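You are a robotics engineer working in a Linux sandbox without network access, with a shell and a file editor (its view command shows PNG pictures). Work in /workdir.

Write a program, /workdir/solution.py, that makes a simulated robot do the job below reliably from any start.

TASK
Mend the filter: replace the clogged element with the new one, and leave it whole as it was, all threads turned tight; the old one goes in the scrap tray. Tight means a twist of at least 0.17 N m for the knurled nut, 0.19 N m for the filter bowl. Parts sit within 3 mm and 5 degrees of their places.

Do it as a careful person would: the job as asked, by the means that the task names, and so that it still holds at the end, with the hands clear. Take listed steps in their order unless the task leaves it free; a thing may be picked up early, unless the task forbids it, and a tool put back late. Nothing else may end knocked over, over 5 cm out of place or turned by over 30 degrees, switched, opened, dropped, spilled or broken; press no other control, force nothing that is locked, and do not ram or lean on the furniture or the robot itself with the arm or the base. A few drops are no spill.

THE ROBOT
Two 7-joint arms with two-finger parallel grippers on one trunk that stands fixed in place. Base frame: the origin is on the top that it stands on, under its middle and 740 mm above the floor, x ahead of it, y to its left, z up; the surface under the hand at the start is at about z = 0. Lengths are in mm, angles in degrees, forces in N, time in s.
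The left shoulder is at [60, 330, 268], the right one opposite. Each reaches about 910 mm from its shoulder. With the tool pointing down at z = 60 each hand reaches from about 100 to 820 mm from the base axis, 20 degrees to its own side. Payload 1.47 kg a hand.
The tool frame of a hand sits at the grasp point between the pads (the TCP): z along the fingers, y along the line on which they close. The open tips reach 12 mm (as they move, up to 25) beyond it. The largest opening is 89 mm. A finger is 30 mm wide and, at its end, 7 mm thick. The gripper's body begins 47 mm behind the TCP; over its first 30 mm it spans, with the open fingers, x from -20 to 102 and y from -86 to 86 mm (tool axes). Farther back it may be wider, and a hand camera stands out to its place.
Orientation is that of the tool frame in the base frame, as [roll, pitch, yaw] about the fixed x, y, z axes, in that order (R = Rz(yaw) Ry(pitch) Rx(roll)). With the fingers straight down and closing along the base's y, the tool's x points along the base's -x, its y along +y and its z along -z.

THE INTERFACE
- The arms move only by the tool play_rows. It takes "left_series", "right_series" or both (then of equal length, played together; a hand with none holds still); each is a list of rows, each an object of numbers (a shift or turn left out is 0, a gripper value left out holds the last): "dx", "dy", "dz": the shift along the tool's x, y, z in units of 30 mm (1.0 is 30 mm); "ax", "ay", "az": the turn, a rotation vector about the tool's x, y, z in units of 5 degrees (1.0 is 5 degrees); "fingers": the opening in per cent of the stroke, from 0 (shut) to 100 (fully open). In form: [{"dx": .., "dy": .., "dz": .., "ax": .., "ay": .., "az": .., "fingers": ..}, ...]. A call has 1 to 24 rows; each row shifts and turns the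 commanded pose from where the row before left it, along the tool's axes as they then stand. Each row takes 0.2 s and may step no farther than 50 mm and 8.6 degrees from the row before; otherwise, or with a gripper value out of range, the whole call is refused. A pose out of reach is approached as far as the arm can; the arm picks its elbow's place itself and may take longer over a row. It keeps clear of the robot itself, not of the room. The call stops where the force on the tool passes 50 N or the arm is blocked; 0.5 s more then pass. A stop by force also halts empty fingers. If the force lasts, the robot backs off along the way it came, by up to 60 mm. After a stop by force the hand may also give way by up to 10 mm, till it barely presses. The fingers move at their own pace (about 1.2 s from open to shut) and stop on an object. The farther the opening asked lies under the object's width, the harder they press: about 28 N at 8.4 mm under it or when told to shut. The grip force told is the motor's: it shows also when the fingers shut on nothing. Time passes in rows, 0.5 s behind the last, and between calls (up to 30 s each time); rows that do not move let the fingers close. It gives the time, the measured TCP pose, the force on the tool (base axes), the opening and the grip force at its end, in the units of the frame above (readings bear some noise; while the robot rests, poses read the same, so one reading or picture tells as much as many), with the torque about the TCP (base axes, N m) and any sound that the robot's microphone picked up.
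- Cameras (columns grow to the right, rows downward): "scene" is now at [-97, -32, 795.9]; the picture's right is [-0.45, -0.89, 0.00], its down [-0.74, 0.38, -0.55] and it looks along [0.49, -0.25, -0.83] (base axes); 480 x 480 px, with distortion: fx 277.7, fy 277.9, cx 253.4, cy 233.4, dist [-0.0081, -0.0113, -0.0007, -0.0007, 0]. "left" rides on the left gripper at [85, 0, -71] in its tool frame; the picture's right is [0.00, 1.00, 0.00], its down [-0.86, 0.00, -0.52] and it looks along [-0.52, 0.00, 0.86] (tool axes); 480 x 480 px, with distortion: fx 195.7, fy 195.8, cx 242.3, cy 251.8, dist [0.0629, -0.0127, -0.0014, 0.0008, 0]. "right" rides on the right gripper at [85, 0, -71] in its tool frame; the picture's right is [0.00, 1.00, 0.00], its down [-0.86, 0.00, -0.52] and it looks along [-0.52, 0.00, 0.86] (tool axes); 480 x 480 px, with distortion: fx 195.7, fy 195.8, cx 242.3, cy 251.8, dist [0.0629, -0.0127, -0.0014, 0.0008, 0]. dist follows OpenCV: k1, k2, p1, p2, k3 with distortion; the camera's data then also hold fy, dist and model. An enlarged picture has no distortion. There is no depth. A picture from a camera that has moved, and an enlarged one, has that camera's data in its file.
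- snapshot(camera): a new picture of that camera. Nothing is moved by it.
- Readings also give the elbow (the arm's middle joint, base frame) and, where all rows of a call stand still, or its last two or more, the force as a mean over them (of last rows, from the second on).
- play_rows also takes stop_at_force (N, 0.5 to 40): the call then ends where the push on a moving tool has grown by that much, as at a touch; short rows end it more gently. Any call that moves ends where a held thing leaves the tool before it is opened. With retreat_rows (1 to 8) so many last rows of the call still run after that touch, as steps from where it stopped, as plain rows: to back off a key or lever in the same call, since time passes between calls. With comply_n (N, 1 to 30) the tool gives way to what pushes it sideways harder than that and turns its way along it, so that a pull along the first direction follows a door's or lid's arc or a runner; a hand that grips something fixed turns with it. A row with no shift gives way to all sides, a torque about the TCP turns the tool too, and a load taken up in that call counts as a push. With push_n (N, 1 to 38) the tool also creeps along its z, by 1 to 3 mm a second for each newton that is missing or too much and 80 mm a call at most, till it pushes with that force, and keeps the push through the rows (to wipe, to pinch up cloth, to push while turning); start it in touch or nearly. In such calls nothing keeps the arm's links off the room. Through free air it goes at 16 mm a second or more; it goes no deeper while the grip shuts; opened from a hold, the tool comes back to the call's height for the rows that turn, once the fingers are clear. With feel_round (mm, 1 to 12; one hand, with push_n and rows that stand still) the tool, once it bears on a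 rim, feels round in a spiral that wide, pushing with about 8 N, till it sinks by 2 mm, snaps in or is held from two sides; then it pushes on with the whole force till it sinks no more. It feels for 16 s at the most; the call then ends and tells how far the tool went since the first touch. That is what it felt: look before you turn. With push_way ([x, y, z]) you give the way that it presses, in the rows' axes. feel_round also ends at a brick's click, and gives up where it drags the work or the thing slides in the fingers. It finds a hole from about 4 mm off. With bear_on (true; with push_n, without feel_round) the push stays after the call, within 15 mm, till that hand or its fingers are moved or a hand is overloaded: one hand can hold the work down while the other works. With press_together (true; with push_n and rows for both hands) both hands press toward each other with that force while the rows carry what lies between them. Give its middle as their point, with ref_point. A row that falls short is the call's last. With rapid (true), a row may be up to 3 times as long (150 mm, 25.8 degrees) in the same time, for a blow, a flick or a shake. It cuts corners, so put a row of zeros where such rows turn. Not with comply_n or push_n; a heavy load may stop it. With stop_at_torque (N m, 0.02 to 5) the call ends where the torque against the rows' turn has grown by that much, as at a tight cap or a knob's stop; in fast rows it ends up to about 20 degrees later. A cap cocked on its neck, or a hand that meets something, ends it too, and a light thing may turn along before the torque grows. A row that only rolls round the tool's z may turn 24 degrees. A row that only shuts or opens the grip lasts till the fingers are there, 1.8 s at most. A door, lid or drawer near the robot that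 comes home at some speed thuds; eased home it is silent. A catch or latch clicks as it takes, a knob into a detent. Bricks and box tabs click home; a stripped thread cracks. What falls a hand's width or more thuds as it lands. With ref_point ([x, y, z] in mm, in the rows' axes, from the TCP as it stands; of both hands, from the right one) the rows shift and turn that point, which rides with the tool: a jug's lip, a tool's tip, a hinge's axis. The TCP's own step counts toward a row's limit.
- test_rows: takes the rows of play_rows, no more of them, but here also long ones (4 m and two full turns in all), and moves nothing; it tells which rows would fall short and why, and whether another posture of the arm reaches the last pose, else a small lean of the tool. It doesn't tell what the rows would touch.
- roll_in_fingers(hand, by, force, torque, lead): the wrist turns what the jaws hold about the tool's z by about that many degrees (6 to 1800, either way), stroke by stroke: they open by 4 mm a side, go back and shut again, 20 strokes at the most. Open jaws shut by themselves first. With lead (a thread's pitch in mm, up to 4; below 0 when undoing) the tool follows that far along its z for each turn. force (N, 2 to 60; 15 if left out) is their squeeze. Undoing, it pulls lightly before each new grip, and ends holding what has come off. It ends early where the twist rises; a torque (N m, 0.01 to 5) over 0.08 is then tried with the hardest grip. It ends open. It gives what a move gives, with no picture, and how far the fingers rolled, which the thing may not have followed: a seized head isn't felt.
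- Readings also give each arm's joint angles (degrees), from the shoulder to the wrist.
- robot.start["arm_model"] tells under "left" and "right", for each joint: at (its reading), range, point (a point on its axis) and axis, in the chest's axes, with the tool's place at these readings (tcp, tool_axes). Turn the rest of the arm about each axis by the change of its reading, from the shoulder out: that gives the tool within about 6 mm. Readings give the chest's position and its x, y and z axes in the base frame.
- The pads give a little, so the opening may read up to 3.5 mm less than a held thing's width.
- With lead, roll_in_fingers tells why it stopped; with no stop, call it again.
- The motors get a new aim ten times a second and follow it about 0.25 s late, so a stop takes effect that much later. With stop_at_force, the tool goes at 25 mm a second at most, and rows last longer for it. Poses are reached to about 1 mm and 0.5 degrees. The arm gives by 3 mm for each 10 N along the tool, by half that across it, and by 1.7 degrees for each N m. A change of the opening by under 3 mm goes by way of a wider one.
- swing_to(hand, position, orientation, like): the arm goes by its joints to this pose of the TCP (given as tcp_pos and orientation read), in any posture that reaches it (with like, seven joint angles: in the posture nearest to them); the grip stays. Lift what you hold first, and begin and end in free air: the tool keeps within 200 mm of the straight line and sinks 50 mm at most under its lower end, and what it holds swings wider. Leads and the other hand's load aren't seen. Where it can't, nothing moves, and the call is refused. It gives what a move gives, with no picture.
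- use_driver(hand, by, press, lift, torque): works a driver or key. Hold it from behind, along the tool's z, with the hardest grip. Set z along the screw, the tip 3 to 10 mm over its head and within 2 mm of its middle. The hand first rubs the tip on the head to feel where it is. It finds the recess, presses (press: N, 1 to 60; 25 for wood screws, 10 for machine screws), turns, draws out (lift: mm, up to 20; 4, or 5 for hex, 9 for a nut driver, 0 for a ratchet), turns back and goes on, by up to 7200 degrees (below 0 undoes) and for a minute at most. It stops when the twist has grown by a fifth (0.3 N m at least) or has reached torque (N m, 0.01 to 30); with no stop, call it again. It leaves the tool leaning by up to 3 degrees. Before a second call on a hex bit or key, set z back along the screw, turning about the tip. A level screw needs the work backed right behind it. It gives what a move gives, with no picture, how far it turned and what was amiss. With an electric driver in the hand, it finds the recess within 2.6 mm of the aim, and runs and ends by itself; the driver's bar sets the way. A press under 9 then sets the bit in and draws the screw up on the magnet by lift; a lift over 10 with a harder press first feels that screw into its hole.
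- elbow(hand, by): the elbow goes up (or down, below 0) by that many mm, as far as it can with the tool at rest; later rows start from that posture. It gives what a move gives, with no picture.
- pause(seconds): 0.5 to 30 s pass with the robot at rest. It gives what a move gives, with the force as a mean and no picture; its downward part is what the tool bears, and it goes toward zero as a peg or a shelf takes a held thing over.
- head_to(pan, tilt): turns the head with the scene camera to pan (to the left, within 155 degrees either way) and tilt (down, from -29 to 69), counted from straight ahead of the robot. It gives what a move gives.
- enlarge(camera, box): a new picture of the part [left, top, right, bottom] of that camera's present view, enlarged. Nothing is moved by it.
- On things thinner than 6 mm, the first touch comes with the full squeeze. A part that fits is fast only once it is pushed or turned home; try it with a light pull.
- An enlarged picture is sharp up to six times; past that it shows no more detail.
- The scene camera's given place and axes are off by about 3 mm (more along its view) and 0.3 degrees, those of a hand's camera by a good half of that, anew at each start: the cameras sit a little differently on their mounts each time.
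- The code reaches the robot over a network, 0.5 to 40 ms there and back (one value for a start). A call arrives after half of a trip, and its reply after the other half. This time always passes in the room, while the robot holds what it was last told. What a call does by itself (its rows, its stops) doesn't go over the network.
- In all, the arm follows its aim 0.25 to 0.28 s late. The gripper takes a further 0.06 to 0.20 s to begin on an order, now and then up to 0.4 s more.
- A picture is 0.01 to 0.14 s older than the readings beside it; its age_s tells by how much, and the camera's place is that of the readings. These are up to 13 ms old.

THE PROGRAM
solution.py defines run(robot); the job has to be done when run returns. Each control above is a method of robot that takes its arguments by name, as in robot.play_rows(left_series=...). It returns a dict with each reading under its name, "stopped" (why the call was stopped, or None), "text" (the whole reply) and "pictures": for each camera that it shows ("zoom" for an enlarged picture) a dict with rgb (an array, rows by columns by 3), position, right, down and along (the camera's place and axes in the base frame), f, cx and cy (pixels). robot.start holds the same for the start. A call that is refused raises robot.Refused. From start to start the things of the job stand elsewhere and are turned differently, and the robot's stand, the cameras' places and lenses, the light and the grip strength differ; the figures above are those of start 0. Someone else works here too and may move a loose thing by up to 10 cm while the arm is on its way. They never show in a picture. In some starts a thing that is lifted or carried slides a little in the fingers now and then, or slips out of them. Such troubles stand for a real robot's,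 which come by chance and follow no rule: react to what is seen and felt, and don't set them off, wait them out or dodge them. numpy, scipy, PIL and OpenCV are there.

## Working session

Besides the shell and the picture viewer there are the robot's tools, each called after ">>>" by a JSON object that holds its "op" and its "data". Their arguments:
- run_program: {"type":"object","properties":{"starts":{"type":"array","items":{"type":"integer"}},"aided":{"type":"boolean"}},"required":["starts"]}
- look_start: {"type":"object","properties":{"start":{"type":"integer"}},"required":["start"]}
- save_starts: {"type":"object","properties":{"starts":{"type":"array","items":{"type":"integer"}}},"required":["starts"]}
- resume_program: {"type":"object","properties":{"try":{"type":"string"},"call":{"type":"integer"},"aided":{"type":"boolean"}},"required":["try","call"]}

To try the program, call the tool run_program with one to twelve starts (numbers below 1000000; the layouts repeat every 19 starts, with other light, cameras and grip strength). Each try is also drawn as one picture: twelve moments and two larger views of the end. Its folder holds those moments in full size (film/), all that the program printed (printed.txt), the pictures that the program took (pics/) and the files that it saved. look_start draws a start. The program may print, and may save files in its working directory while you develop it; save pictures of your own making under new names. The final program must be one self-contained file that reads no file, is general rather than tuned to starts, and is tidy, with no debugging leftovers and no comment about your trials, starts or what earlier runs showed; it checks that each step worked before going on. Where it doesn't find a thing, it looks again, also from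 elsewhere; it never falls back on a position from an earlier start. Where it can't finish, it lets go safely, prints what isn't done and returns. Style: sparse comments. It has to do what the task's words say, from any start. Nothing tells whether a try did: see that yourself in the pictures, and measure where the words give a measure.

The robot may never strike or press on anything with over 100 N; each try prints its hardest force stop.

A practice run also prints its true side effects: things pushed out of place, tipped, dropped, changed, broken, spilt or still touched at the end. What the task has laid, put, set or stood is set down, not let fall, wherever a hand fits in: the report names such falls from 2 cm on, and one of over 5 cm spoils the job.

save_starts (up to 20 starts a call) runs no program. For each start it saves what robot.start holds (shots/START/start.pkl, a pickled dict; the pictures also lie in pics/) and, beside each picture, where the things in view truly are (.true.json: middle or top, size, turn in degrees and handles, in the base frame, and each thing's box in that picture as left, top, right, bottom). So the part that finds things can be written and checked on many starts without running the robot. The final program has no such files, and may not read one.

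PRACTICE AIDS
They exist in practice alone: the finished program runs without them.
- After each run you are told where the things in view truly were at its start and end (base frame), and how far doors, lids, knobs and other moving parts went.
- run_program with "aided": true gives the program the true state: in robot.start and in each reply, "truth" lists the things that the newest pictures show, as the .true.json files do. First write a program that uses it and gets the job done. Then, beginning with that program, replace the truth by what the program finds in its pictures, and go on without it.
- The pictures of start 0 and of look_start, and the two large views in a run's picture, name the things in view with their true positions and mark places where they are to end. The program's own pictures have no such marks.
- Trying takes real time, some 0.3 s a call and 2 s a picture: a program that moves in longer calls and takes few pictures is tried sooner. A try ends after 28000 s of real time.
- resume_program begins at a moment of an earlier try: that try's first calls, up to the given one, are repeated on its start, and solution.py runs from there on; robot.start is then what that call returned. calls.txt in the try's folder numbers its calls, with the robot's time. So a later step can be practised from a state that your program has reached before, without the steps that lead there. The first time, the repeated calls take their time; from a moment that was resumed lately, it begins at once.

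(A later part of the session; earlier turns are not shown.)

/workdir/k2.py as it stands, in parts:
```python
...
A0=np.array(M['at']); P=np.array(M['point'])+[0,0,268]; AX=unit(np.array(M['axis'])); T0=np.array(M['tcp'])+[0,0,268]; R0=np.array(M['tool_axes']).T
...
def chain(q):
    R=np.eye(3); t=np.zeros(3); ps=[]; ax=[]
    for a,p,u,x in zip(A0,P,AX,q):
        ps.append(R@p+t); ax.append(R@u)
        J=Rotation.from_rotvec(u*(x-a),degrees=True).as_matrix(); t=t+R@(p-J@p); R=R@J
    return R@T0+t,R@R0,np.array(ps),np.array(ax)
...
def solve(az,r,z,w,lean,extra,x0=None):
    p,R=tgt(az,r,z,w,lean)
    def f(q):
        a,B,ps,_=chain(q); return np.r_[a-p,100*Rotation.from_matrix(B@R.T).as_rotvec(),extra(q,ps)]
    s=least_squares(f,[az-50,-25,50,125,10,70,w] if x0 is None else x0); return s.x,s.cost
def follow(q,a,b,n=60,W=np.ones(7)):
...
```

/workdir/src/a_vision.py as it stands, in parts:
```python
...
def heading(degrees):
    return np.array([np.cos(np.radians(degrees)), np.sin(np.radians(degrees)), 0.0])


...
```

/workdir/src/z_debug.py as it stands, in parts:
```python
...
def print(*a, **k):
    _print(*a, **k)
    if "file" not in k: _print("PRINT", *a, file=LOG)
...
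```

```bash
cd /workdir && cat src/a_vision.py
```

```text
"""Replace the element of the filter, with the right arm and the camera on its hand."""
from collections import namedtuple

import cv2
import numpy as np
from scipy import ndimage
from scipy.optimize import least_squares
from scipy.spatial.transform import Rotation

X, Y, UP = np.eye(3)
LEVEL = np.array([X, Y])

# seat: height of the part's foot in the whole filter; bite: how far the finger tips reach below its top;
# circles: radius, height and facing (1 up, -1 down, 0 seen from both sides) of its round edges.
Kind = namedtuple("Kind", "name radius height colour seat bite circles")
BOWL = Kind("filter bowl", 28.0, 86.0, "dark", 34.0, 38.0,
            ((29.0, 1.0, -1), (24.5, 1.0, -1), (28.5, 18.0, 0), (24.5, 18.0, 1), (26.5, 85.0, 0)))
NUT = Kind("knurled nut", 12.4, 15.0, "brass", 93.0, 12.0, ((12.4, 4.0, -1), (12.25, 14.7, 1), (3.5, 14.7, 1)))
DISC = Kind("blue end disc", 18.5, 9.0, "blue", 84.0, 7.5,
            ((18.5, 0.7, -1), (4.0, 0.0, -1), (18.25, 9.0, 1), (4.0, 9.0, 1)))
OLD = Kind("clogged element", 18.0, 50.0, "dark", 34.0, 24.0,
           ((18.0, 0.0, -1), (10.0, 0.0, -1), (18.0, 50.0, 1), (10.0, 50.0, 1)))
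NEW = OLD._replace(name="new element")
TRAY_SIZE, TRAY_HEIGHT, TRAY_FLOOR = (120.0, 90.0), 30.0, 4.0
BLOCK_HEIGHT, ROD_TOP = 34.0, 104.0
FINGER_ROW = 282

Pose = namedtuple("Pose", "foot axis")


def unit(v):
    return v / np.linalg.norm(v, axis=-1, keepdims=True)


def heading(degrees):
    return np.array([np.cos(np.radians(degrees)), np.sin(np.radians(degrees)), 0.0])


def bearing(v):
    return np.degrees(np.arctan2(v[1], v[0]))


def angle_between(a, b):
    return np.degrees(np.arccos(np.clip(a @ b, -1, 1)))


def at(xy, z):
    return np.array([xy[0], xy[1], z], float)


def apart(a, b):
    return np.linalg.norm(np.asarray(a)[..., :2] - np.asarray(b)[..., :2], axis=-1)


def middle(kind, pose):
    return pose.foot + kind.height / 2 * pose.axis


def ring(radius, count=12):
    return radius * np.array([heading(a) for a in np.arange(count) * 360 / count])


def lattice(span, step):
    ticks = np.arange(-span, span + 0.01, step)
    return np.stack(np.meshgrid(ticks, ticks), -1).reshape(-1, 2)


def sample(image, uv):
    flat = np.nan_to_num(uv, nan=-9.0).reshape(-1, 2)
    return ndimage.map_coordinates(image, flat.T[::-1], order=1).reshape(uv.shape[:-1])


def ramp(value, low, high):
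    return np.clip((value - low) / (high - low), 0, 1)


class Camera:
    """A camera's lens and place; mount corrects the place, in mm along the camera's axes."""

    def __init__(self, picture, mount=np.zeros(3)):
        self.focal = np.array([picture["f"], picture.get("fy", picture["f"])])
        self.centre = np.array([picture["cx"], picture["cy"]])
        self.dist = np.asarray(picture.get("dist", np.zeros(5)), float)
        self.axes = np.array([picture[k] for k in ("right", "down", "along")], float)
        self.eye = np.asarray(picture["position"], float) + mount @ self.axes
        self.size = picture["rgb"].shape[0]

    def project(self, points):
        local = (points - self.eye) @ self.axes.T
        depth = np.where(local[..., 2] > 10, local[..., 2], np.nan)
        x, y = local[..., 0] / depth, local[..., 1] / depth
        k1, k2, p1, p2, k3 = self.dist
        r2 = x * x + y * y
        gain = np.where(r2 < 3.5, 1 + r2 * (k1 + r2 * (k2 + r2 * k3)), np.nan)
        return self.centre + self.focal * np.stack([x * gain + 2 * p1 * x * y + p2 * (r2 + 2 * x * x),
                                                    y * gain + p1 * (r2 + 2 * y * y) + 2 * p2 * x * y], -1)

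    def on_level(self, uv, z):
        """The points at height z that these pixels show."""
        flat = ((np.asarray(uv, float) - self.centre) / self.focal).reshape(-1, 1, 2)
        rays = np.c_[cv2.undistortPoints(flat, np.eye(3), self.dist)[:, 0], np.ones(len(flat))] @ self.axes
        return self.eye + rays * (z - self.eye[2]) / np.minimum(rays[:, 2:], -1e-3)

    def scale(self, point):
        """Pixels for each mm at that point."""
        return self.focal[0] / max((point - self.eye) @ self.axes[2], 10)

    def contour(self, points, tangents):
        uv = self.project(points)
        along = unit(self.project(points + 0.1 * tangents) - uv + 1e-9)
        return uv, np.nan_to_num(along[..., ::-1] * [1, -1])


class View(Camera):
    """A picture with the colour and edge maps that the finders use."""

    def __init__(self, picture, white=None, mount=np.zeros(3)):
        super().__init__(picture, mount)
        rgb = cv2.GaussianBlur(picture["rgb"].astype(np.float32), (0, 0), 0.8) + 4
        self.white = np.median(rgb[:FINGER_ROW].reshape(-1, 3), axis=0) if white is None else white
        rgb = (rgb / self.white).astype(np.float32)
        rgb /= np.percentile(rgb[:FINGER_ROW].mean(2), 70)
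        self.light = rgb.mean(2)
        red, green, blue = np.log(rgb).transpose(2, 0, 1)
        tint = np.maximum(abs(red - green), abs(blue - green))
        self.colour = {
            "blue": ramp(blue - red, 0.25, 0.6) * ramp(green - red, 0.0, 0.15),
            "brass": ramp(green - blue, 0.15, 0.4) * ramp(red - green, -0.1, 0.0) * ramp(red - green, 0.7, 0.5),
            "red": ramp(red - green, 0.45, 0.7),
            "dark": ramp(self.light, 0.68, 0.48) * ramp(tint, 0.45, 0.3),
        }
        soft = cv2.GaussianBlur(np.sqrt(rgb), (0, 0), 0.7)
        gx, gy = (cv2.Sobel(soft, cv2.CV_32F, i, 1 - i) / 8 for i in (1, 0))
        self.xx, self.xy, self.yy = (gx * gx).mean(2), (gx * gy).mean(2), (gy * gy).mean(2)
        slope = np.sqrt(self.xx + self.yy)
        grain = max(float(np.percentile(slope, 35)), 0.001)
        self.colour["plain"] = ((slope < 2.5 * grain + 0.005) & (self.light > 0.5)).astype(float)
        self.colour["plain"][FINGER_ROW:] = 0
        total = self.xx + self.yy + (2.5 * grain + 0.002) ** 2
        self.cos2, self.sin2 = (self.xx - self.yy) / total, 2 * self.xy / total

    def read(self, colour, points):
        return sample(self.colour[colour], self.project(points))

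    def agreement(self, uv, normals):
        """How well the picture's edges run along a contour, from -1 to 1 for each point."""
        nx, ny = normals[..., 0], normals[..., 1]
        return sample(self.cos2, uv) * (nx * nx - ny * ny) + sample(self.sin2, uv) * 2 * nx * ny

    def nearest_edges(self, uv, normals, reach):
        steps = np.arange(-reach, reach + 0.01, 0.25)
        line = uv[:, None] + steps[:, None] * normals[:, None]
        nx, ny = normals.T[:, :, None]
        across = np.sqrt(abs(sample(self.xx, line) * nx * nx + 2 * sample(self.xy, line) * nx * ny
                             + sample(self.yy, line) * ny * ny))
        best = np.argmax(across * (1 - 0.3 * (steps / reach) ** 2), axis=1)
        found = line[np.arange(len(uv)), best]
        weight = np.clip(self.agreement(found, normals), 0, 1) ** 2
        weight[(best == 0) | (best == len(steps) - 1) | np.isnan(found).any(1)] = 0
        return np.nan_to_num(found), weight

    def blobs(self, colour, least=6):
        """The pixels of each patch of that colour ahead of the fingers."""
        labels, count = ndimage.label(self.colour[colour][:FINGER_ROW] > 0.5)
        patches = (np.argwhere(labels == i + 1)[:, ::-1] for i in range(count))
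        return [patch for patch in patches if len(patch) >= least]


def sideways(pose, eye):
    """Unit vectors across the axis: toward the eye, and to its side."""
    to_eye = eye - pose.foot
    toward = unit(to_eye - (to_eye @ pose.axis) * pose.axis + 1e-6)
    return toward, np.cross(pose.axis, toward)


def outline(kind, pose, eye):
    """Points and tangents of the part's edges, and which of them the eye sees."""
    toward, side = sideways(pose, eye)
    level, distance = (eye - pose.foot) @ pose.axis, (eye - pose.foot) @ toward
    graze = np.arccos(np.clip(kind.radius / max(distance, 1e-6), 0, 0.98))
    points, tangents, shown = [], [], []
    for radius, height, facing in kind.circles:
        count = 40 if radius > 5 else 16
        a = ((np.arange(count) + 0.5) / count * 2 - 1)[:, None] * np.pi
        points.append(pose.foot + height * pose.axis + radius * (np.cos(a) * toward + np.sin(a) * side))
        tangents.append(np.cos(a) * side - np.sin(a) * toward)
        shown.append((abs(a[:, 0]) < graze) & (radius > kind.radius - 1) | (facing * (level - height) >= 0))
    count = int(np.clip(kind.height / 5, 2, 10))
    heights = np.linspace(0.3, 0.85, count)[:, None] * kind.height
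    for a in (-graze, graze):
        points.append(pose.foot + heights * pose.axis + kind.radius * (np.cos(a) * toward + np.sin(a) * side))
        tangents.append(np.tile(pose.axis, (count, 1)))
        shown.append(np.full(count, distance > kind.radius))
    return np.vstack(points), np.vstack(tangents), np.concatenate(shown)


def hidden_by(kind, pose, eye, points):
    way = points[:, None] + np.arange(1, 40, 2)[:, None] * unit(eye - points)[:, None] - pose.foot
    level = way @ pose.axis
    off = np.linalg.norm(way - level[..., None] * pose.axis, axis=-1)
    return ((level > 0) & (level < kind.height) & (off < kind.radius + 0.5)).any(1)


def stack_outline(xy, eye):
    """The edges of the nut and the disc in their seats."""
    nut = Pose(at(xy, NUT.seat), UP)
    a, b = outline(NUT, nut, eye), outline(DISC, Pose(at(xy, DISC.seat), UP), eye)
    return np.vstack([a[0], b[0]]), np.vstack([a[1], b[1]]), np.r_[a[2], b[2] & ~hidden_by(NUT, nut, eye, b[0])]


def edge_scores(view, edges, shifts=np.zeros((1, 3))):
    """How well the edges lie on those of the picture, for each shift."""
    points, tangents, shown = edges
    normals = view.contour(points[shown], tangents[shown])[1]
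    return view.agreement(view.project(points[shown] + shifts[:, None]), normals).mean(1)


def fit_edges(view, model, start, spread, reaches=(1.6, 0.9, 0.6)):
    """The values near start for which the edges model(values) fit the picture, and their score."""
    values = start = np.asarray(start, float)
    for reach in reaches:
        points, tangents, shown = model(values)
        uv, normals = view.contour(points, tangents)
        scale = view.scale(points.mean(0))
        found, weight = view.nearest_edges(uv, normals, max(reach * scale, 1.5))
        weight = np.sqrt(weight) * shown / max(0.15 * scale, 0.5)

        def misfit(v):
            off = ((view.project(model(v)[0]) - found) * normals).sum(1)
            return np.r_[np.nan_to_num(off) * weight, (v - start) / spread]

        values = least_squares(misfit, values, loss="cauchy", x_scale=spread, max_nfev=15).x
    return values, float(edge_scores(view, model(values))[0])


def fit_part(view, kind, pose, ways, span, pivot=UP, swing=(0,)):
    """Fit a part that may be shifted along the ways, by span along the first two, and swung about the pivot."""
    centre = middle(kind, pose)

    def posed(values):
        axis = Rotation.from_rotvec(values[0] * pivot, degrees=True).apply(pose.axis)
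        return Pose(centre + values[1:] @ ways - kind.height / 2 * axis, axis)

    steps = lattice(span, max(0.5, 1.3 / view.scale(centre)))
    steps = np.pad(steps, ((0, 0), (0, len(ways) - 2)))
    scores = np.array([edge_scores(view, outline(kind, posed(np.r_[a, 0 * steps[0]]), view.eye), steps @ ways)
                       for a in swing])
    turn, step = np.unravel_index(np.argmax(scores), scores.shape)
    values, score = fit_edges(view, lambda v: outline(kind, posed(v), view.eye),
                              np.r_[swing[turn], steps[step]], np.full(len(ways) + 1, 3.0))
    return posed(values), score


def fit_stack(view, xy, span):
    steps = lattice(span, max(0.5, 1.3 / view.scale(at(xy, NUT.seat))))
    best = np.argmax(edge_scores(view, stack_outline(xy, view.eye), steps @ LEVEL))
    return fit_edges(view, lambda v: stack_outline(v, view.eye), xy[:2] + steps[best], np.array([3.0, 3.0]))


def coloured_points(kind, pose, eye):
    """Points at which the eye sees the part's own colour."""
    toward, side = sideways(pose, eye)
    level = (eye - pose.foot) @ pose.axis
    circle = ring(1)[:, :2] @ np.array([toward, side])
    front = circle[[-2, -1, 0, 1, 2]]
    if kind is BOWL:
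        return pose.foot + np.vstack([27 * circle + 12 * pose.axis, 28 * front + 8 * pose.axis])
    if 0 < level < kind.height:
        return pose.foot + np.vstack([kind.radius * front + h * pose.axis for h in (2.5, kind.height - 2.5)])
    return pose.foot + 0.76 * kind.radius * circle + (kind.height if level > 0 else 0) * pose.axis


def resting_poses(kind, centre, floor, tumbled):
    """The ways in which a part can rest on a floor, with its middle over centre."""
    if not tumbled:
        return [Pose(at(centre, floor), UP)]
    round_ = 360 if kind in (BOWL, NUT) else 180
    lying = [Pose(at(centre, floor + kind.radius) - kind.height / 2 * heading(a), heading(a))
             for a in range(0, round_, 12)]
    return lying + [Pose(at(centre, floor + kind.height), -UP)] * (kind in (BOWL, NUT))


def guess_part(view, kind, floor_at, tumbled):
    """Rough poses of the part in a wide picture, with their scores, the likeliest first."""
    guesses = []
    for patch in view.blobs(kind.colour):
        centre = view.on_level(patch.mean(0), min(kind.height / 2, 25))[0]
        area = len(patch) / (view.scale(centre) * 2 * kind.radius) ** 2
        if not 0.12 < area < 5 or floor_at(centre) is None:
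            continue
        steps = lattice(4 + min(kind.height, 60) * 0.6, max(1.5, 1.5 / view.scale(centre))) @ LEVEL
        found = []
        for pose in resting_poses(kind, centre, floor_at(centre), tumbled):
            colour = view.read(kind.colour, coloured_points(kind, pose, view.eye) + steps[:, None]).mean(1)
            likely = np.argsort(-colour)[:150]
            edges = edge_scores(view, outline(kind, pose, view.eye), steps[likely])
            scores = edges * np.minimum(2 * colour[likely], 1)
            found.append((scores.max(), Pose(pose.foot + steps[likely[np.argmax(scores)]], pose.axis)))
        guesses.append(max(found, key=lambda guess: guess[0]))
    return sorted(guesses, key=lambda guess: -guess[0])


def guess_filter(views):
    """Places where the views show brass over blue over dark at the filter's heights, the likeliest first."""
    places = lattice(400, 3) @ LEVEL + [300, -200, 0]
    places = places[places[:, 0] > 50]
    score = np.zeros(len(places))
    for view in views:
        brass, blue, dark = (view.read(colour, places[:, None] + ring(radius) + z * UP).mean(1) for
                             colour, radius, z in (("brass", 9, 106), ("blue", 17, 89), ("dark", 27, 46)))
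        score += np.cbrt((brass + 0.05) * (blue + 0.02) * (dark + 0.05))
    guesses = []
    for _ in range(3):
        guesses.append(places[np.argmax(score), :2])
        score[apart(places, guesses[-1]) < 40] = 0
    return guesses


def find_tray(view):
    """The middle of the red tray, if the whole of it shows."""
    for patch in sorted(view.blobs("red", 100), key=len, reverse=True):
        rim = view.on_level(cv2.convexHull(patch.astype(np.int32))[:, 0], TRAY_HEIGHT)
        centre, sides, _ = cv2.minAreaRect(rim[:, :2].astype(np.float32))
        if np.allclose(sorted(sides, reverse=True), TRAY_SIZE, atol=22):
            return np.array(centre)
    return None


class Bench:
    """A map of the bare bench. What lies beyond it is taken to rise from its edge."""
    STEP, CORNER, SHAPE = 4.0, np.array([-100.0, -800.0]), (320, 230)

    def __init__(self, views, fixtures):
        rows, columns = np.indices(self.SHAPE)
        self.points = np.dstack([columns * self.STEP + self.CORNER[0], rows * self.STEP + self.CORNER[1], 0 * rows])
        bare = np.zeros(self.SHAPE, bool)
        for view in views:
            labels = ndimage.label(self.depth(view.read("plain", self.points) > 0.5) > 18)[0]
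            for xy in fixtures:
                near = np.bincount(labels[apart(self.points, xy) < 160], minlength=labels.max() + 1)
                near[0] = 0
                bare |= self.depth(near[labels] <= max(0.3 * near.max(), 100)) <= 18
        self.room = self.depth(bare)
        for xy in fixtures:
            bare |= apart(self.points, xy) < 65
        self.beyond = self.depth(self.depth(self.depth(~bare) <= 90) <= 90)

    def depth(self, mask):
        return ndimage.distance_transform_edt(np.pad(mask, 1, mode="edge"))[1:-1, 1:-1] * self.STEP

    def read(self, image, points):
        cells = (np.asarray(points)[..., :2] - self.CORNER) / self.STEP
        return sample(image, np.clip(cells, 0, np.array(self.SHAPE[::-1]) - 1))
```

```bash
cd /workdir && cat src/z_debug.py; cat k2.py; cat lg.py post.py
```

```text
import pickle, traceback, time
_run = run
np.set_printoptions(precision=1, suppress=True, linewidth=200)
LOG = open("log.txt", "w", buffering=1)
def log(*a): print(*a, file=LOG)
class Spy:
    def __init__(s, robot):
        s.robot, s.start, s.Refused, s.n, s.truth, s.t = robot, robot.start, robot.Refused, 0, {}, 0
        s.minelbow = 0; s.maxf = 0
    def __getattr__(s, name):
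        f = getattr(s.robot, name)
        def call(**kw):
            s.n += 1
            r = f(**kw)
            if isinstance(r.get("truth"), list):
                s.truth.update({t["name"]: t for t in r["truth"] if "centre" in t})
            if name in ("snapshot", "enlarge"):
                pickle.dump({"pictures": r["pictures"], "truth": r.get("truth", [])}, open(f"p{s.n:04d}.pkl", "wb"))
                log(s.n, name, [(t["name"][:5], t["centre"], t["tilt"]) for t in r.get("truth", []) if "centre" in t and t["name"][:3] in ("new", "clo", "blu", "knu", "fil", "scr") and "plug" not in t["name"]])
            elif "right_tcp_pos" in r:
                s.t = r["time_s"]
                extra = [l for l in r["text"].split("\n") if not l.startswith(("time_s", "left_", "right_", "chest", "head pan", "stopped")) and "allow a turn" not in l]
                log(s.n, name[:5], s.t, len(kw.get("right_series", [])), *r["right_tcp_pos"], "/", *r["right_orientation"], "F", *r["right_contact_force"], "Tz", r["right_wrist_torque"][2], "o", r["right_opening"], r["right_finger_force"], "J1", r["right_joint angles"][0], "el", r["right_elbow"][1], "|", (r["stopped"] or "")[:160], *[e[:200] for e in extra])
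                s.minelbow = min(s.minelbow, r["right_elbow"][1]); s.maxf = max(s.maxf, np.linalg.norm(r["right_contact_force"]))
            else:
                log(s.n, name, r["text"][:200].replace("\n", " "))
            return r
        return call
def traced(cls, name):
    f = getattr(cls, name)
    def g(self, *a, **k):
        log(">>", name, *[x.name for x in a if isinstance(x, Kind)])
        r = f(self, *a, **k)
        if name == "measure_filter": log("   axis", self.axis, "mount", self.mount)
        elif name == "measure_hold": log("   hold", self.hold.foot, round(self.upright_lean(), 1), "mid", middle(self.held, self.arm.to_base(self.hold)), r)
        elif name in ("grip",): log("   hold", self.hold.foot, round(self.upright_lean(), 1))
        elif r is not None: log("  ", name, "->", r)
        return r
    setattr(cls, name, g)
for n in "measure_filter locate measure_hold is_seated choose_stance choose_spot grip pick_up set_down park scrap unscrew take_off lower_on screw_on tighten put_on".split():
    traced(Job, n)
_fit_part, _fit_stack = fit_part, fit_stack
def fit_part(view, kind, *a, **k):
    r = _fit_part(view, kind, *a, **k); log("   fit", kind.name, middle(kind, r[0]), np.round(100 * r[0].axis), round(r[1], 2)); return r
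def fit_stack(*a):
    r = _fit_stack(*a); log("   stack", r[0], round(r[1], 2)); return r
_print = print
def print(*a, **k):
    _print(*a, **k)
    if "file" not in k: _print("PRINT", *a, file=LOG)
def run(robot):
    spy = Spy(robot)
    try:
        _run(spy)
    except Exception:
        print(traceback.format_exc()[-900:])
    print("t", spy.t, "calls", spy.n, "elbow", spy.minelbow, "maxF", round(spy.maxf), "cpu", round(time.process_time()))
import pickle,re,sys,numpy as np
exec(open('src/a_vision.py').read()); exec(open('src/b_arm.py').read())
np.set_printoptions(precision=1,suppress=True,linewidth=170)
D=pickle.load(open('shots/0/start.pkl','rb')); M=D['arm_model']['right']
A0=np.array(M['at']); P=np.array(M['point'])+[0,0,268]; AX=unit(np.array(M['axis'])); T0=np.array(M['tcp'])+[0,0,268]; R0=np.array(M['tool_axes']).T
LO,HI=np.array(M['range']).T
def chain(q):
    R=np.eye(3); t=np.zeros(3); ps=[]; ax=[]
    for a,p,u,x in zip(A0,P,AX,q):
        ps.append(R@p+t); ax.append(R@u)
        J=Rotation.from_rotvec(u*(x-a),degrees=True).as_matrix(); t=t+R@(p-J@p); R=R@J
    return R@T0+t,R@R0,np.array(ps),np.array(ax)
S=np.array([60,-330,0.])
def tgt(az,r,z,w,lean=0): return at(S+r*heading(az),z),attitude(az-w,lean).as_matrix()
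def solve(az,r,z,w,lean,extra,x0=None):
    p,R=tgt(az,r,z,w,lean)
    def f(q):
        a,B,ps,_=chain(q); return np.r_[a-p,100*Rotation.from_matrix(B@R.T).as_rotvec(),extra(q,ps)]
    s=least_squares(f,[az-50,-25,50,125,10,70,w] if x0 is None else x0); return s.x,s.cost
def follow(q,a,b,n=60,W=np.ones(7)):
    q=q.copy()
    for s in np.linspace(a,b,n)[1:]:
        p,R=tgt(*s)
        for _ in range(2):
            t,B,ps,ax=chain(q); J=np.vstack([np.cross(ax,t-ps).T/1000,ax.T])
            e=np.r_[(p-t)/1000,Rotation.from_matrix(R@B.T).as_rotvec()]
            q+=np.degrees(W*(J.T@np.linalg.solve(J*W@J.T+1e-6*np.eye(6),e)))
    return q
if __name__=='__main__':
  for a,j1,b,obs in (((44,383,51,-20,0),-28.6,(44,382,147,-20,0),(-71.4,-397)),((-4,229,250,0,0),-40.1,(-4,218,173,80,0),(-52.3,-100.7)),((-4,218,147,80,1),-25.8,(31,230,180,38,0),(6.5,-335)),((31,230,181,38,0),-16.2,(63,241,210,0,0),(13.4,-355)),((38,284,147,10,0),-27.7,(67,266,148,100,0),(-8.9,-240)),((67,266,148,101,0),-13.7,(67,268,79,100,0),(-8,-239)),((-5,170,172,9,0),-34.4,(-5,172,110,10,1),(-23.8,-204.6)),((-5,172,110,10,1),-23.8,(-6,171,95,9,1),(15.9,-428))):
    q,c=solve(*a,lambda q,ps:q[0]-j1); q2=follow(q,np.array(a),np.array(b))
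    print(q,round(chain(q)[2][3][1]),'->',q2,round(chain(q2)[2][3][1]),obs)
import sys,re
d,a,b=sys.argv[1],int(sys.argv[2]),int(sys.argv[3]); keep=sys.argv[4].split(',') if len(sys.argv)>4 else []
n=0
for l in open(f'runs/{d}/log.txt'):
    m=re.match(r'(\d+) ',l)
    if m: n=int(m.group(1))
    if not a<=n<=b or 'choose_stance' in l or 'in reach' in l or l.startswith('>> choose_spot'): continue
    l=l.rstrip()
    if m and ('snapshot' in l or 'enlarge' in l):
        l=l.split('[')[0]+' '.join(x for x in re.findall(r"\('.*?\)",l) if any(k in x for k in keep))
    l=l.replace('play_ ','').replace('stopped in ','').replace(' (right hand)','').replace('the commanded pose is now the measured one','').replace("the commanded pose now lies on the row's line",'')
    l=re.sub(r'/ -?1[78]\d\.\d ','/ ',l); l=re.sub(r'\| $','',l)
    print(l[:175])
import sys,re,math
d,a,b=sys.argv[1],int(sys.argv[2]),int(sys.argv[3])
for l in open(f'runs/{d}/log.txt'):
    m=re.match(r'(\d+) (play_|pause|swing) (\S+) (\d+) (\S+) (\S+) (\S+) / (\S+) (\S+) (\S+) .* J1 (\S+) el (\S+) \|(.*)',l)
    if m and a<=int(m.group(1))<=b:
        x,y,z=map(float,m.groups()[4:7]); az=math.degrees(math.atan2(y+330,x-60)); r=math.hypot(x-60,y+330)
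        print(m.group(1),m.group(2)[:2],'n',m.group(4),'az %.0f r %.0f z %.0f w %.0f p %.0f'%(az,r,z,(az-float(m.group(10))+180)%360-180,float(m.group(9))),'J1',m.group(11),'el',m.group(12),m.group(13)[28:70])
```

```bash
cd /workdir && cat > k3.py <<'EOF'
from k2 import *
print(A0,'\n',P,'\n',AX,T0)
print(np.linalg.norm(P[3]-P[1]),np.linalg.norm(P[5]-P[3]),np.linalg.norm(T0-P[5]))
for az in (-30,0,30,60,80,100):
  for r in (200,260,330,400,480,560):
    out=[]
    for z in (180,):
      for L in (100,160):
        left=heading(az+90)
        q,c=solve(az,r,z,10,0,lambda q,ps:(ps[3]-P[1])@left-L)
        e=chain(q)[2][3]
        q2=follow(q,np.array([az,r,z,10,0]),np.array([az,r,20,10,0]),20); e2=chain(q2)[2][3]
        out.append(f"{np.round(q).astype(int)} e{np.round(e).astype(int)} -> J2 {q2[1]:.0f} J4 {q2[3]:.0f} e{np.round(e2).astype(int)}")
    print(az,r,' | '.join(out))
EOF
python k3.py
```

```text
[-48.4 -34.7  14.6 119.3   8.3  94.5 144.4] 
 [[  60.  -330.   268. ]
 [  60.  -330.   268. ]
 [ -50.7 -205.4  509. ]
 [ -13.1 -227.9  537.9]
 [ 266.1 -414.3  641. ]
 [ 266.1 -414.3  641. ]
 [ 327.9 -458.5  544. ]] 
 [[ 0.   0.   1. ]
 [ 0.7  0.7  0. ]
 [-0.4  0.4  0.8]
 [ 0.6  0.8 -0.1]
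 [ 0.8 -0.6  0.1]
 [ 0.6  0.8  0. ]
 [ 0.   0.  -1. ]] [ 327.9 -458.5  394.2]
297.6810877432424 351.17974030402155 258.2307495245289
-30 200 [-51 -62  19 167  17  74  -7] e[ -76 -136  449] -> J2 -26 J4 182 e[  19 -249  552] | [-63 -67  29 166  27  79 -17] e[-30 -94 425] -> J2 -30 J4 180 e[  38 -205  537]
-30 260 [-57 -45  25 159  20  65  -7] e[ -16 -171  508] -> J2 -12 J4 171 e[  79 -296  563] | [-72 -52  38 158  31  70 -18] e[  27 -126  482] -> J2 -18 J4 169 e[  97 -258  555]
-30 330 [-71 -31  38 148  22  59  -8] e[  53 -211  541] -> J2 3 J4 158 e[ 106 -370  559] | [-87 -40  52 147  34  65 -19] e[  93 -165  513] -> J2 -14 J4 156 e[ 147 -295  550]
-30 400 [-96 -22  63 135  23  58  -9] e[ 116 -247  548] -> J2 -21 J4 142 e[ 198 -306  531] | [-108  -35   71  134   37   64  -19] e[ 155 -200  518] -> J2 -33 J4 140 e[ 225 -249  502]
-30 480 [-136  -22  100  118   25   60   -9] e[ 182 -285  536] -> J2 -38 J4 123 e[ 263 -289  482] | [-134  -37   92  117   40   68  -19] e[ 221 -238  501] -> J2 -47 J4 122 e[ 281 -251  451]
-30 560 [-163  -32  122   98   29   66   -9] e[ 243 -320  503] -> J2 -45 J4 104 e[ 297 -327  448] | [-153  -48  102   97   48   77  -20] e[ 284 -275  456] -> J2 -59 J4 102 e[ 322 -277  398]
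0 200 [-21 -62  19 167  17  74  -7] e[-154 -230  449] -> J2 -26 J4 182 e[ -16 -281  552] | [-33 -67  29 166  27  79 -17] e[-136 -170  425] -> J2 -30 J4 180 e[ -22 -232  537]
0 260 [-27 -45  25 159  20  65  -7] e[ -85 -230  508] -> J2 -12 J4 171 e[  59 -291  563] | [-42 -52  38 158  31  70 -18] e[ -71 -170  482] -> J2 -18 J4 169 e[  57 -249  555]
0 330 [-41 -31  38 148  22  59  -8] e[  -6 -230  541] -> J2 3 J4 158 e[ 120 -342  559] | [-57 -40  52 147  34  65 -19] e[   6 -170  513] -> J2 -14 J4 156 e[ 118 -256  550]
0 400 [-66 -22  63 135  23  58  -9] e[  67 -230  548] -> J2 -21 J4 142 e[ 167 -240  531] | [-78 -35  71 134  37  64 -19] e[  78 -170  518] -> J2 -33 J4 140 e[ 162 -177  502]
0 480 [-106  -22  100  118   25   60   -9] e[ 143 -230  536] -> J2 -38 J4 123 e[ 215 -193  482] | [-104  -37   92  117   40   68  -19] e[ 153 -170  501] -> J2 -47 J4 122 e[ 212 -151  451]
0 560 [-133  -32  122   98   29   66   -9] e[ 214 -230  503] -> J2 -45 J4 104 e[ 264 -209  448] | [-123  -48  102   97   48   77  -20] e[ 226 -170  456] -> J2 -59 J4 102 e[ 261 -153  398]
30 200 [  9 -62  19 167  17  74  -7] e[-176 -351  449] -> J2 -26 J4 182 e[ -31 -325  552] | [ -3 -67  29 166  27  79 -17] e[-190 -289  425] -> J2 -30 J4 180 e[ -60 -286  537]
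30 260 [  3 -45  25 159  20  65  -7] e[-116 -316  508] -> J2 -12 J4 171 e[  40 -297  563] | [-12 -52  38 158  31  70 -18] e[-133 -257  482] -> J2 -18 J4 169 e[  17 -262  555]
30 330 [-11 -31  38 148  22  59  -8] e[ -47 -276  541] -> J2 3 J4 158 e[ 118 -310  559] | [-27 -40  52 147  34  65 -19] e[ -67 -218  513] -> J2 -14 J4 156 e[  73 -237  550]
30 400 [-36 -22  63 135  23  58  -9] e[  16 -240  548] -> J2 -21 J4 142 e[ 108 -199  531] | [-48 -35  71 134  37  64 -19] e[  -5 -183  518] -> J2 -33 J4 140 e[  72 -147  502]
30 480 [-76 -22 100 118  25  60  -9] e[  82 -202  536] -> J2 -38 J4 123 e[ 126 -134  482] | [-74 -37  92 117  40  68 -19] e[  61 -145  501] -> J2 -47 J4 122 e[102 -99 451]
30 560 [-103  -32  122   98   29   66   -9] e[ 143 -167  503] -> J2 -45 J4 104 e[ 176 -123  448] | [-93 -48 102  97  48  77 -20] e[ 124 -108  456] -> J2 -59 J4 102 e[146 -76 398]
60 200 [ 39 -62  19 167  17  74  -7] e[-134 -466  449] -> J2 -26 J4 182 e[ -21 -371  552] | [ 27 -67  29 166  27  79 -17] e[-176 -420  425] -> J2 -30 J4 180 e[ -65 -352  537]
60 260 [ 33 -45  25 159  20  65  -7] e[ -99 -406  508] -> J2 -12 J4 171 e[  26 -311  563] | [ 18 -52  38 158  31  70 -18] e[-144 -363  482] -> J2 -18 J4 169 e[ -12 -293  555]
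60 330 [ 19 -31  38 148  22  59  -8] e[ -59 -337  541] -> J2 3 J4 158 e[ 100 -284  559] | [  3 -40  52 147  34  65 -19] e[-105 -297  513] -> J2 -14 J4 156 e[  25 -243  550]
60 400 [ -6 -22  63 135  23  58  -9] e[ -23 -274  548] -> J2 -21 J4 142 e[  36 -192  531] | [-18 -35  71 134  37  64 -19] e[ -70 -235  518] -> J2 -33 J4 140 e[ -21 -165  502]
60 480 [-46 -22 100 118  25  60  -9] e[  15 -208  536] -> J2 -38 J4 123 e[  19 -127  482] | [-44 -37  92 117  40  68 -19] e[ -32 -169  501] -> J2 -47 J4 122 e[ -19 -109  451]
60 560 [-73 -32 122  98  29  66  -9] e[  50 -147  503] -> J2 -45 J4 104 e[ 57 -93 448] | [-63 -48 102  97  48  77 -20] e[   5 -106  456] -> J2 -59 J4 102 e[  7 -68 398]
80 200 [ 59 -62  19 167  17  74  -7] e[ -76 -524  449] -> J2 -26 J4 182 e[  -2 -396  552] | [ 47 -67  29 166  27  79 -17] e[-132 -495  425] -> J2 -30 J4 180 e[ -50 -393  537]
80 260 [ 53 -45  25 159  20  65  -7] e[ -64 -456  508] -> J2 -12 J4 171 e[  21 -324  563] | [ 38 -52  38 158  31  70 -18] e[-120 -431  482] -> J2 -18 J4 169 e[ -20 -319  555]
80 330 [ 39 -31  38 148  22  59  -8] e[ -50 -377  541] -> J2 3 J4 158 e[  82 -273  559] | [ 23 -40  52 147  34  65 -19] e[-107 -355  513] -> J2 -14 J4 156 e[  -3 -260  550]
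80 400 [ 14 -22  63 135  23  58  -9] e[ -37 -305  548] -> J2 -21 J4 142 e[ -10 -209  531] | [  2 -35  71 134  37  64 -19] e[ -94 -285  518] -> J2 -33 J4 140 e[ -73 -203  502]
80 480 [-26 -22 100 118  25  60  -9] e[ -24 -231  536] -> J2 -38 J4 123 e[ -48 -153  482] | [-24 -37  92 117  40  68 -19] e[ -81 -210  501] -> J2 -47 J4 122 e[ -90 -149  451]
80 560 [-53 -32 122  98  29  66  -9] e[ -12 -161  503] -> J2 -45 J4 104 e[ -24 -108  448] | [-43 -48 102  97  48  77 -20] e[ -69 -139  456] -> J2 -59 J4 102 e[ -79 -101  398]
100 200 [ 79 -62  19 167  17  74  -7] e[  -1 -559  449] -> J2 -26 J4 182 e[  25 -413  552] | [ 67 -67  29 166  27  79 -17] e[ -64 -551  425] -> J2 -30 J4 180 e[ -22 -427  537]
100 260 [ 73 -45  25 159  20  65  -7] e[ -13 -491  508] -> J2 -12 J4 171 e[  22 -338  563] | [ 58 -52  38 158  31  70 -18] e[ -75 -487  482] -> J2 -18 J4 169 e[ -19 -347  555]
100 330 [ 59 -31  38 148  22  59  -8] e[ -27 -412  541] -> J2 3 J4 158 e[  61 -269  559] | [ 43 -40  52 147  34  65 -19] e[ -88 -411  513] -> J2 -14 J4 156 e[ -23 -286  550]
100 400 [ 34 -22  63 135  23  58  -9] e[ -40 -340  548] -> J2 -21 J4 142 e[ -47 -240  531] | [ 22 -35  71 134  37  64 -19] e[-101 -340  518] -> J2 -33 J4 140 e[-108 -256  502]
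100 480 [ -6 -22 100 118  25  60  -9] e[ -53 -266  536] -> J2 -38 J4 123 e[-102 -201  482] | [ -4 -37  92 117  40  68 -19] e[-114 -266  501] -> J2 -47 J4 122 e[-143 -211  451]
100 560 [-33 -32 122  98  29  66  -9] e[ -65 -196  503] -> J2 -45 J4 104 e[ -95 -150  448] | [-23 -48 102  97  48  77 -20] e[-126 -194  456] -> J2 -59 J4 102 e[-149 -163  398]
```

```bash
cd /workdir && cat truths.py; python truths.py 2>&1 | head -60; ls shots | head -80; ls runs
```

```text
import json,pickle,glob
for s in range(19):
    d=pickle.load(open(f'shots/{s}/start.pkl','rb'))
    th={}
    for f in glob.glob(f'shots/{s}/pics/*.true.json'):
        for t in json.load(open(f))['things']:
            if 'centre' in t: th[t['name']]=t
    print(s,'L',d['left_tcp_pos'],'R',d['right_tcp_pos'],d['head pan, tilt'])
    for n,t in th.items(): print('    ',n,t['centre'],t['size'],t['yaw'],t['tilt'])
0 L [391.7, -6.2, 393.5] R [327.8, -458.4, 394.1] [-26.9, 56.4]
     new element [438.0, -54.0, 25.0] [36.0, 36.0, 50.0] 176.0 0
     blue end disc [335.0, -205.0, 89.0] [37.0, 37.0, 9.0] -90.0 0
     knurled nut [335.0, -205.0, 101.0] [25.0, 25.0, 15.0] -90.0 0
     filter bowl [335.0, -205.0, 77.0] [58.0, 58.0, 86.0] -90.0 0
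     clogged element [335.0, -205.0, 59.0] [36.0, 36.0, 50.0] -90.0 0
     scrap tray [325.0, -395.0, 15.0] [120.0, 90.0, 30.0] -90.0 0
     leaflet [596.0, -171.0, 133.0] [420.0, 193.0, 265.0] -88.0 0
     yellow plug [367.0, 199.0, 6.0] [13.0, 13.0, 52.0] -180.0 90
1 L [384.2, -75.0, 324.2] R [262.3, -381.4, 316.3] [-26.2, 64.2]
     new element [114.0, -228.0, 25.0] [36.0, 36.0, 50.0] 170.0 0
     blue end disc [285.0, -155.0, 89.0] [37.0, 37.0, 9.0] -90.0 0
     knurled nut [285.0, -155.0, 101.0] [25.0, 25.0, 15.0] -90.0 0
     filter bowl [285.0, -155.0, 77.0] [58.0, 58.0, 86.0] -90.0 0
     clogged element [285.0, -155.0, 59.0] [36.0, 36.0, 50.0] -90.0 0
     leaflet [469.0, -246.0, 133.0] [420.0, 193.0, 265.0] -98.0 0
     scrap tray [275.0, -345.0, 15.0] [120.0, 90.0, 30.0] -90.0 0
2 L [462.5, -12.5, 358.1] R [306.5, -436.4, 354.4] [-33.5, 64.1]
     new element [88.0, -164.0, 25.0] [36.0, 36.0, 50.0] 98.0 0
     blue end disc [285.0, -155.0, 89.0] [37.0, 37.0, 9.0] -90.0 0
     knurled nut [285.0, -155.0, 101.0] [25.0, 25.0, 15.0] -90.0 0
     filter bowl [285.0, -155.0, 77.0] [58.0, 58.0, 86.0] -90.0 0
     clogged element [285.0, -155.0, 59.0] [36.0, 36.0, 50.0] -90.0 0
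     leaflet [506.0, -111.0, 133.0] [420.0, 193.0, 265.0] -97.0 0
     scrap tray [275.0, -345.0, 15.0] [120.0, 90.0, 30.0] -90.0 0
3 L [391.1, -19.3, 388.1] R [301.3, -441.2, 394.1] [-36.5, 61.3]
     new element [192.0, -163.0, 25.0] [36.0, 36.0, 50.0] 160.0 0
     blue end disc [335.0, -205.0, 89.0] [37.0, 37.0, 9.0] -90.0 0
     knurled nut [335.0, -205.0, 101.0] [25.0, 25.0, 15.0] -90.0 0
     filter bowl [335.0, -205.0, 77.0] [58.0, 58.0, 86.0] -90.0 0
     clogged element [335.0, -205.0, 59.0] [36.0, 36.0, 50.0] -90.0 0
     leaflet [571.0, -177.0, 133.0] [420.0, 193.0, 265.0] -82.0 0
     scrap tray [325.0, -395.0, 15.0] [120.0, 90.0, 30.0] -90.0 0
     yellow plug [367.0, 199.0, 6.0] [13.0, 13.0, 52.0] -180.0 90
4 L [319.5, -25.4, 400.0] R [313.4, -445.5, 302.5] [-33.1, 53.0]
     new element [264.0, -64.0, 25.0] [36.0, 36.0, 50.0] -146.0 0
     blue end disc [335.0, -205.0, 89.0] [37.0, 37.0, 9.0] -90.0 0
     knurled nut [335.0, -205.0, 101.0] [25.0, 25.0, 15.0] -90.0 0
     filter bowl [335.0, -205.0, 77.0] [58.0, 58.0, 86.0] -90.0 0
     clogged element [335.0, -205.0, 59.0] [36.0, 36.0, 50.0] -90.0 0
     scrap tray [325.0, -395.0, 15.0] [120.0, 90.0, 30.0] -90.0 0
     leaflet [511.0, -258.0, 133.0] [420.0, 193.0, 265.0] -88.0 0
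5 L [386.1, -65.0, 320.6] R [250.7, -389.3, 388.2] [-25.5, 61.7]
     new element [192.0, -104.0, 25.0] [36.0, 36.0, 50.0] -103.0 0
     blue end disc [285.0, -155.0, 89.0] [37.0, 37.0, 9.0] -90.0 0
     knurled nut [285.0, -155.0, 101.0] [25.0, 25.0, 15.0] -90.0 0
     filter bowl [285.0, -155.0, 77.0] [58.0, 58.0, 86.0] -90.0 0
     clogged element [285.0, -155.0, 59.0] [36.0, 36.0, 50.0] -90.0 0
     leaflet [516.0, -230.0, 133.0] [420.0, 193.0, 265.0] -102.0 0
     scrap tray [275.0, -345.0, 15.0] [120.0, 90.0, 30.0] -90.0 0
     yellow plug [317.0, 249.0, 6.0] [13.0, 13.0, 52.0] -180.0 90
6 L [319.3, -25.8, 381.1] R [349.4, -483.7, 371.9] [-26.1, 60.5]
     new element [278.0, -61.0, 25.0] [36.0, 36.0, 50.0] -157.0 0
     blue end disc [335.0, -205.0, 89.0] [37.0, 37.0, 9.0] -90.0 0
     knurled nut [335.0, -205.0, 101.0] [25.0, 25.0, 15.0] -90.0 0
     filter bowl [335.0, -205.0, 77.0] [58.0, 58.0, 86.0] -90.0 0
     clogged element [335.0, -205.0, 59.0] [36.0, 36.0, 50.0] -90.0 0
     scrap tray [325.0, -395.0, 15.0] [120.0, 90.0, 30.0] -90.0 0
     leaflet [511.0, -239.0, 133.0] [420.0, 193.0, 265.0] -88.0 0
     yellow plug [367.0, 199.0, 6.0] [13.0, 13.0, 52.0] -180.0 90
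0
1
10
11
12
13
14
15
16
17
18
2
3
4
5
6
7
8
9
002_start0
003_start0
004_start0
005_start0
006_start0
007_start0
008_start0
009_start0
010_start0
011_start0
012_start1
012_start11
012_start16
013_start0
013_start12
013_start14
013_start15
013_start18
013_start2
013_start3
013_start4
013_start5
013_start7
013_start8
013_start9
014_start0
014_start1
014_start3
015_start1
015_start10
015_start12
015_start13
015_start15
015_start18
015_start2
015_start4
015_start5
015_start6
015_start7
015_start9
```

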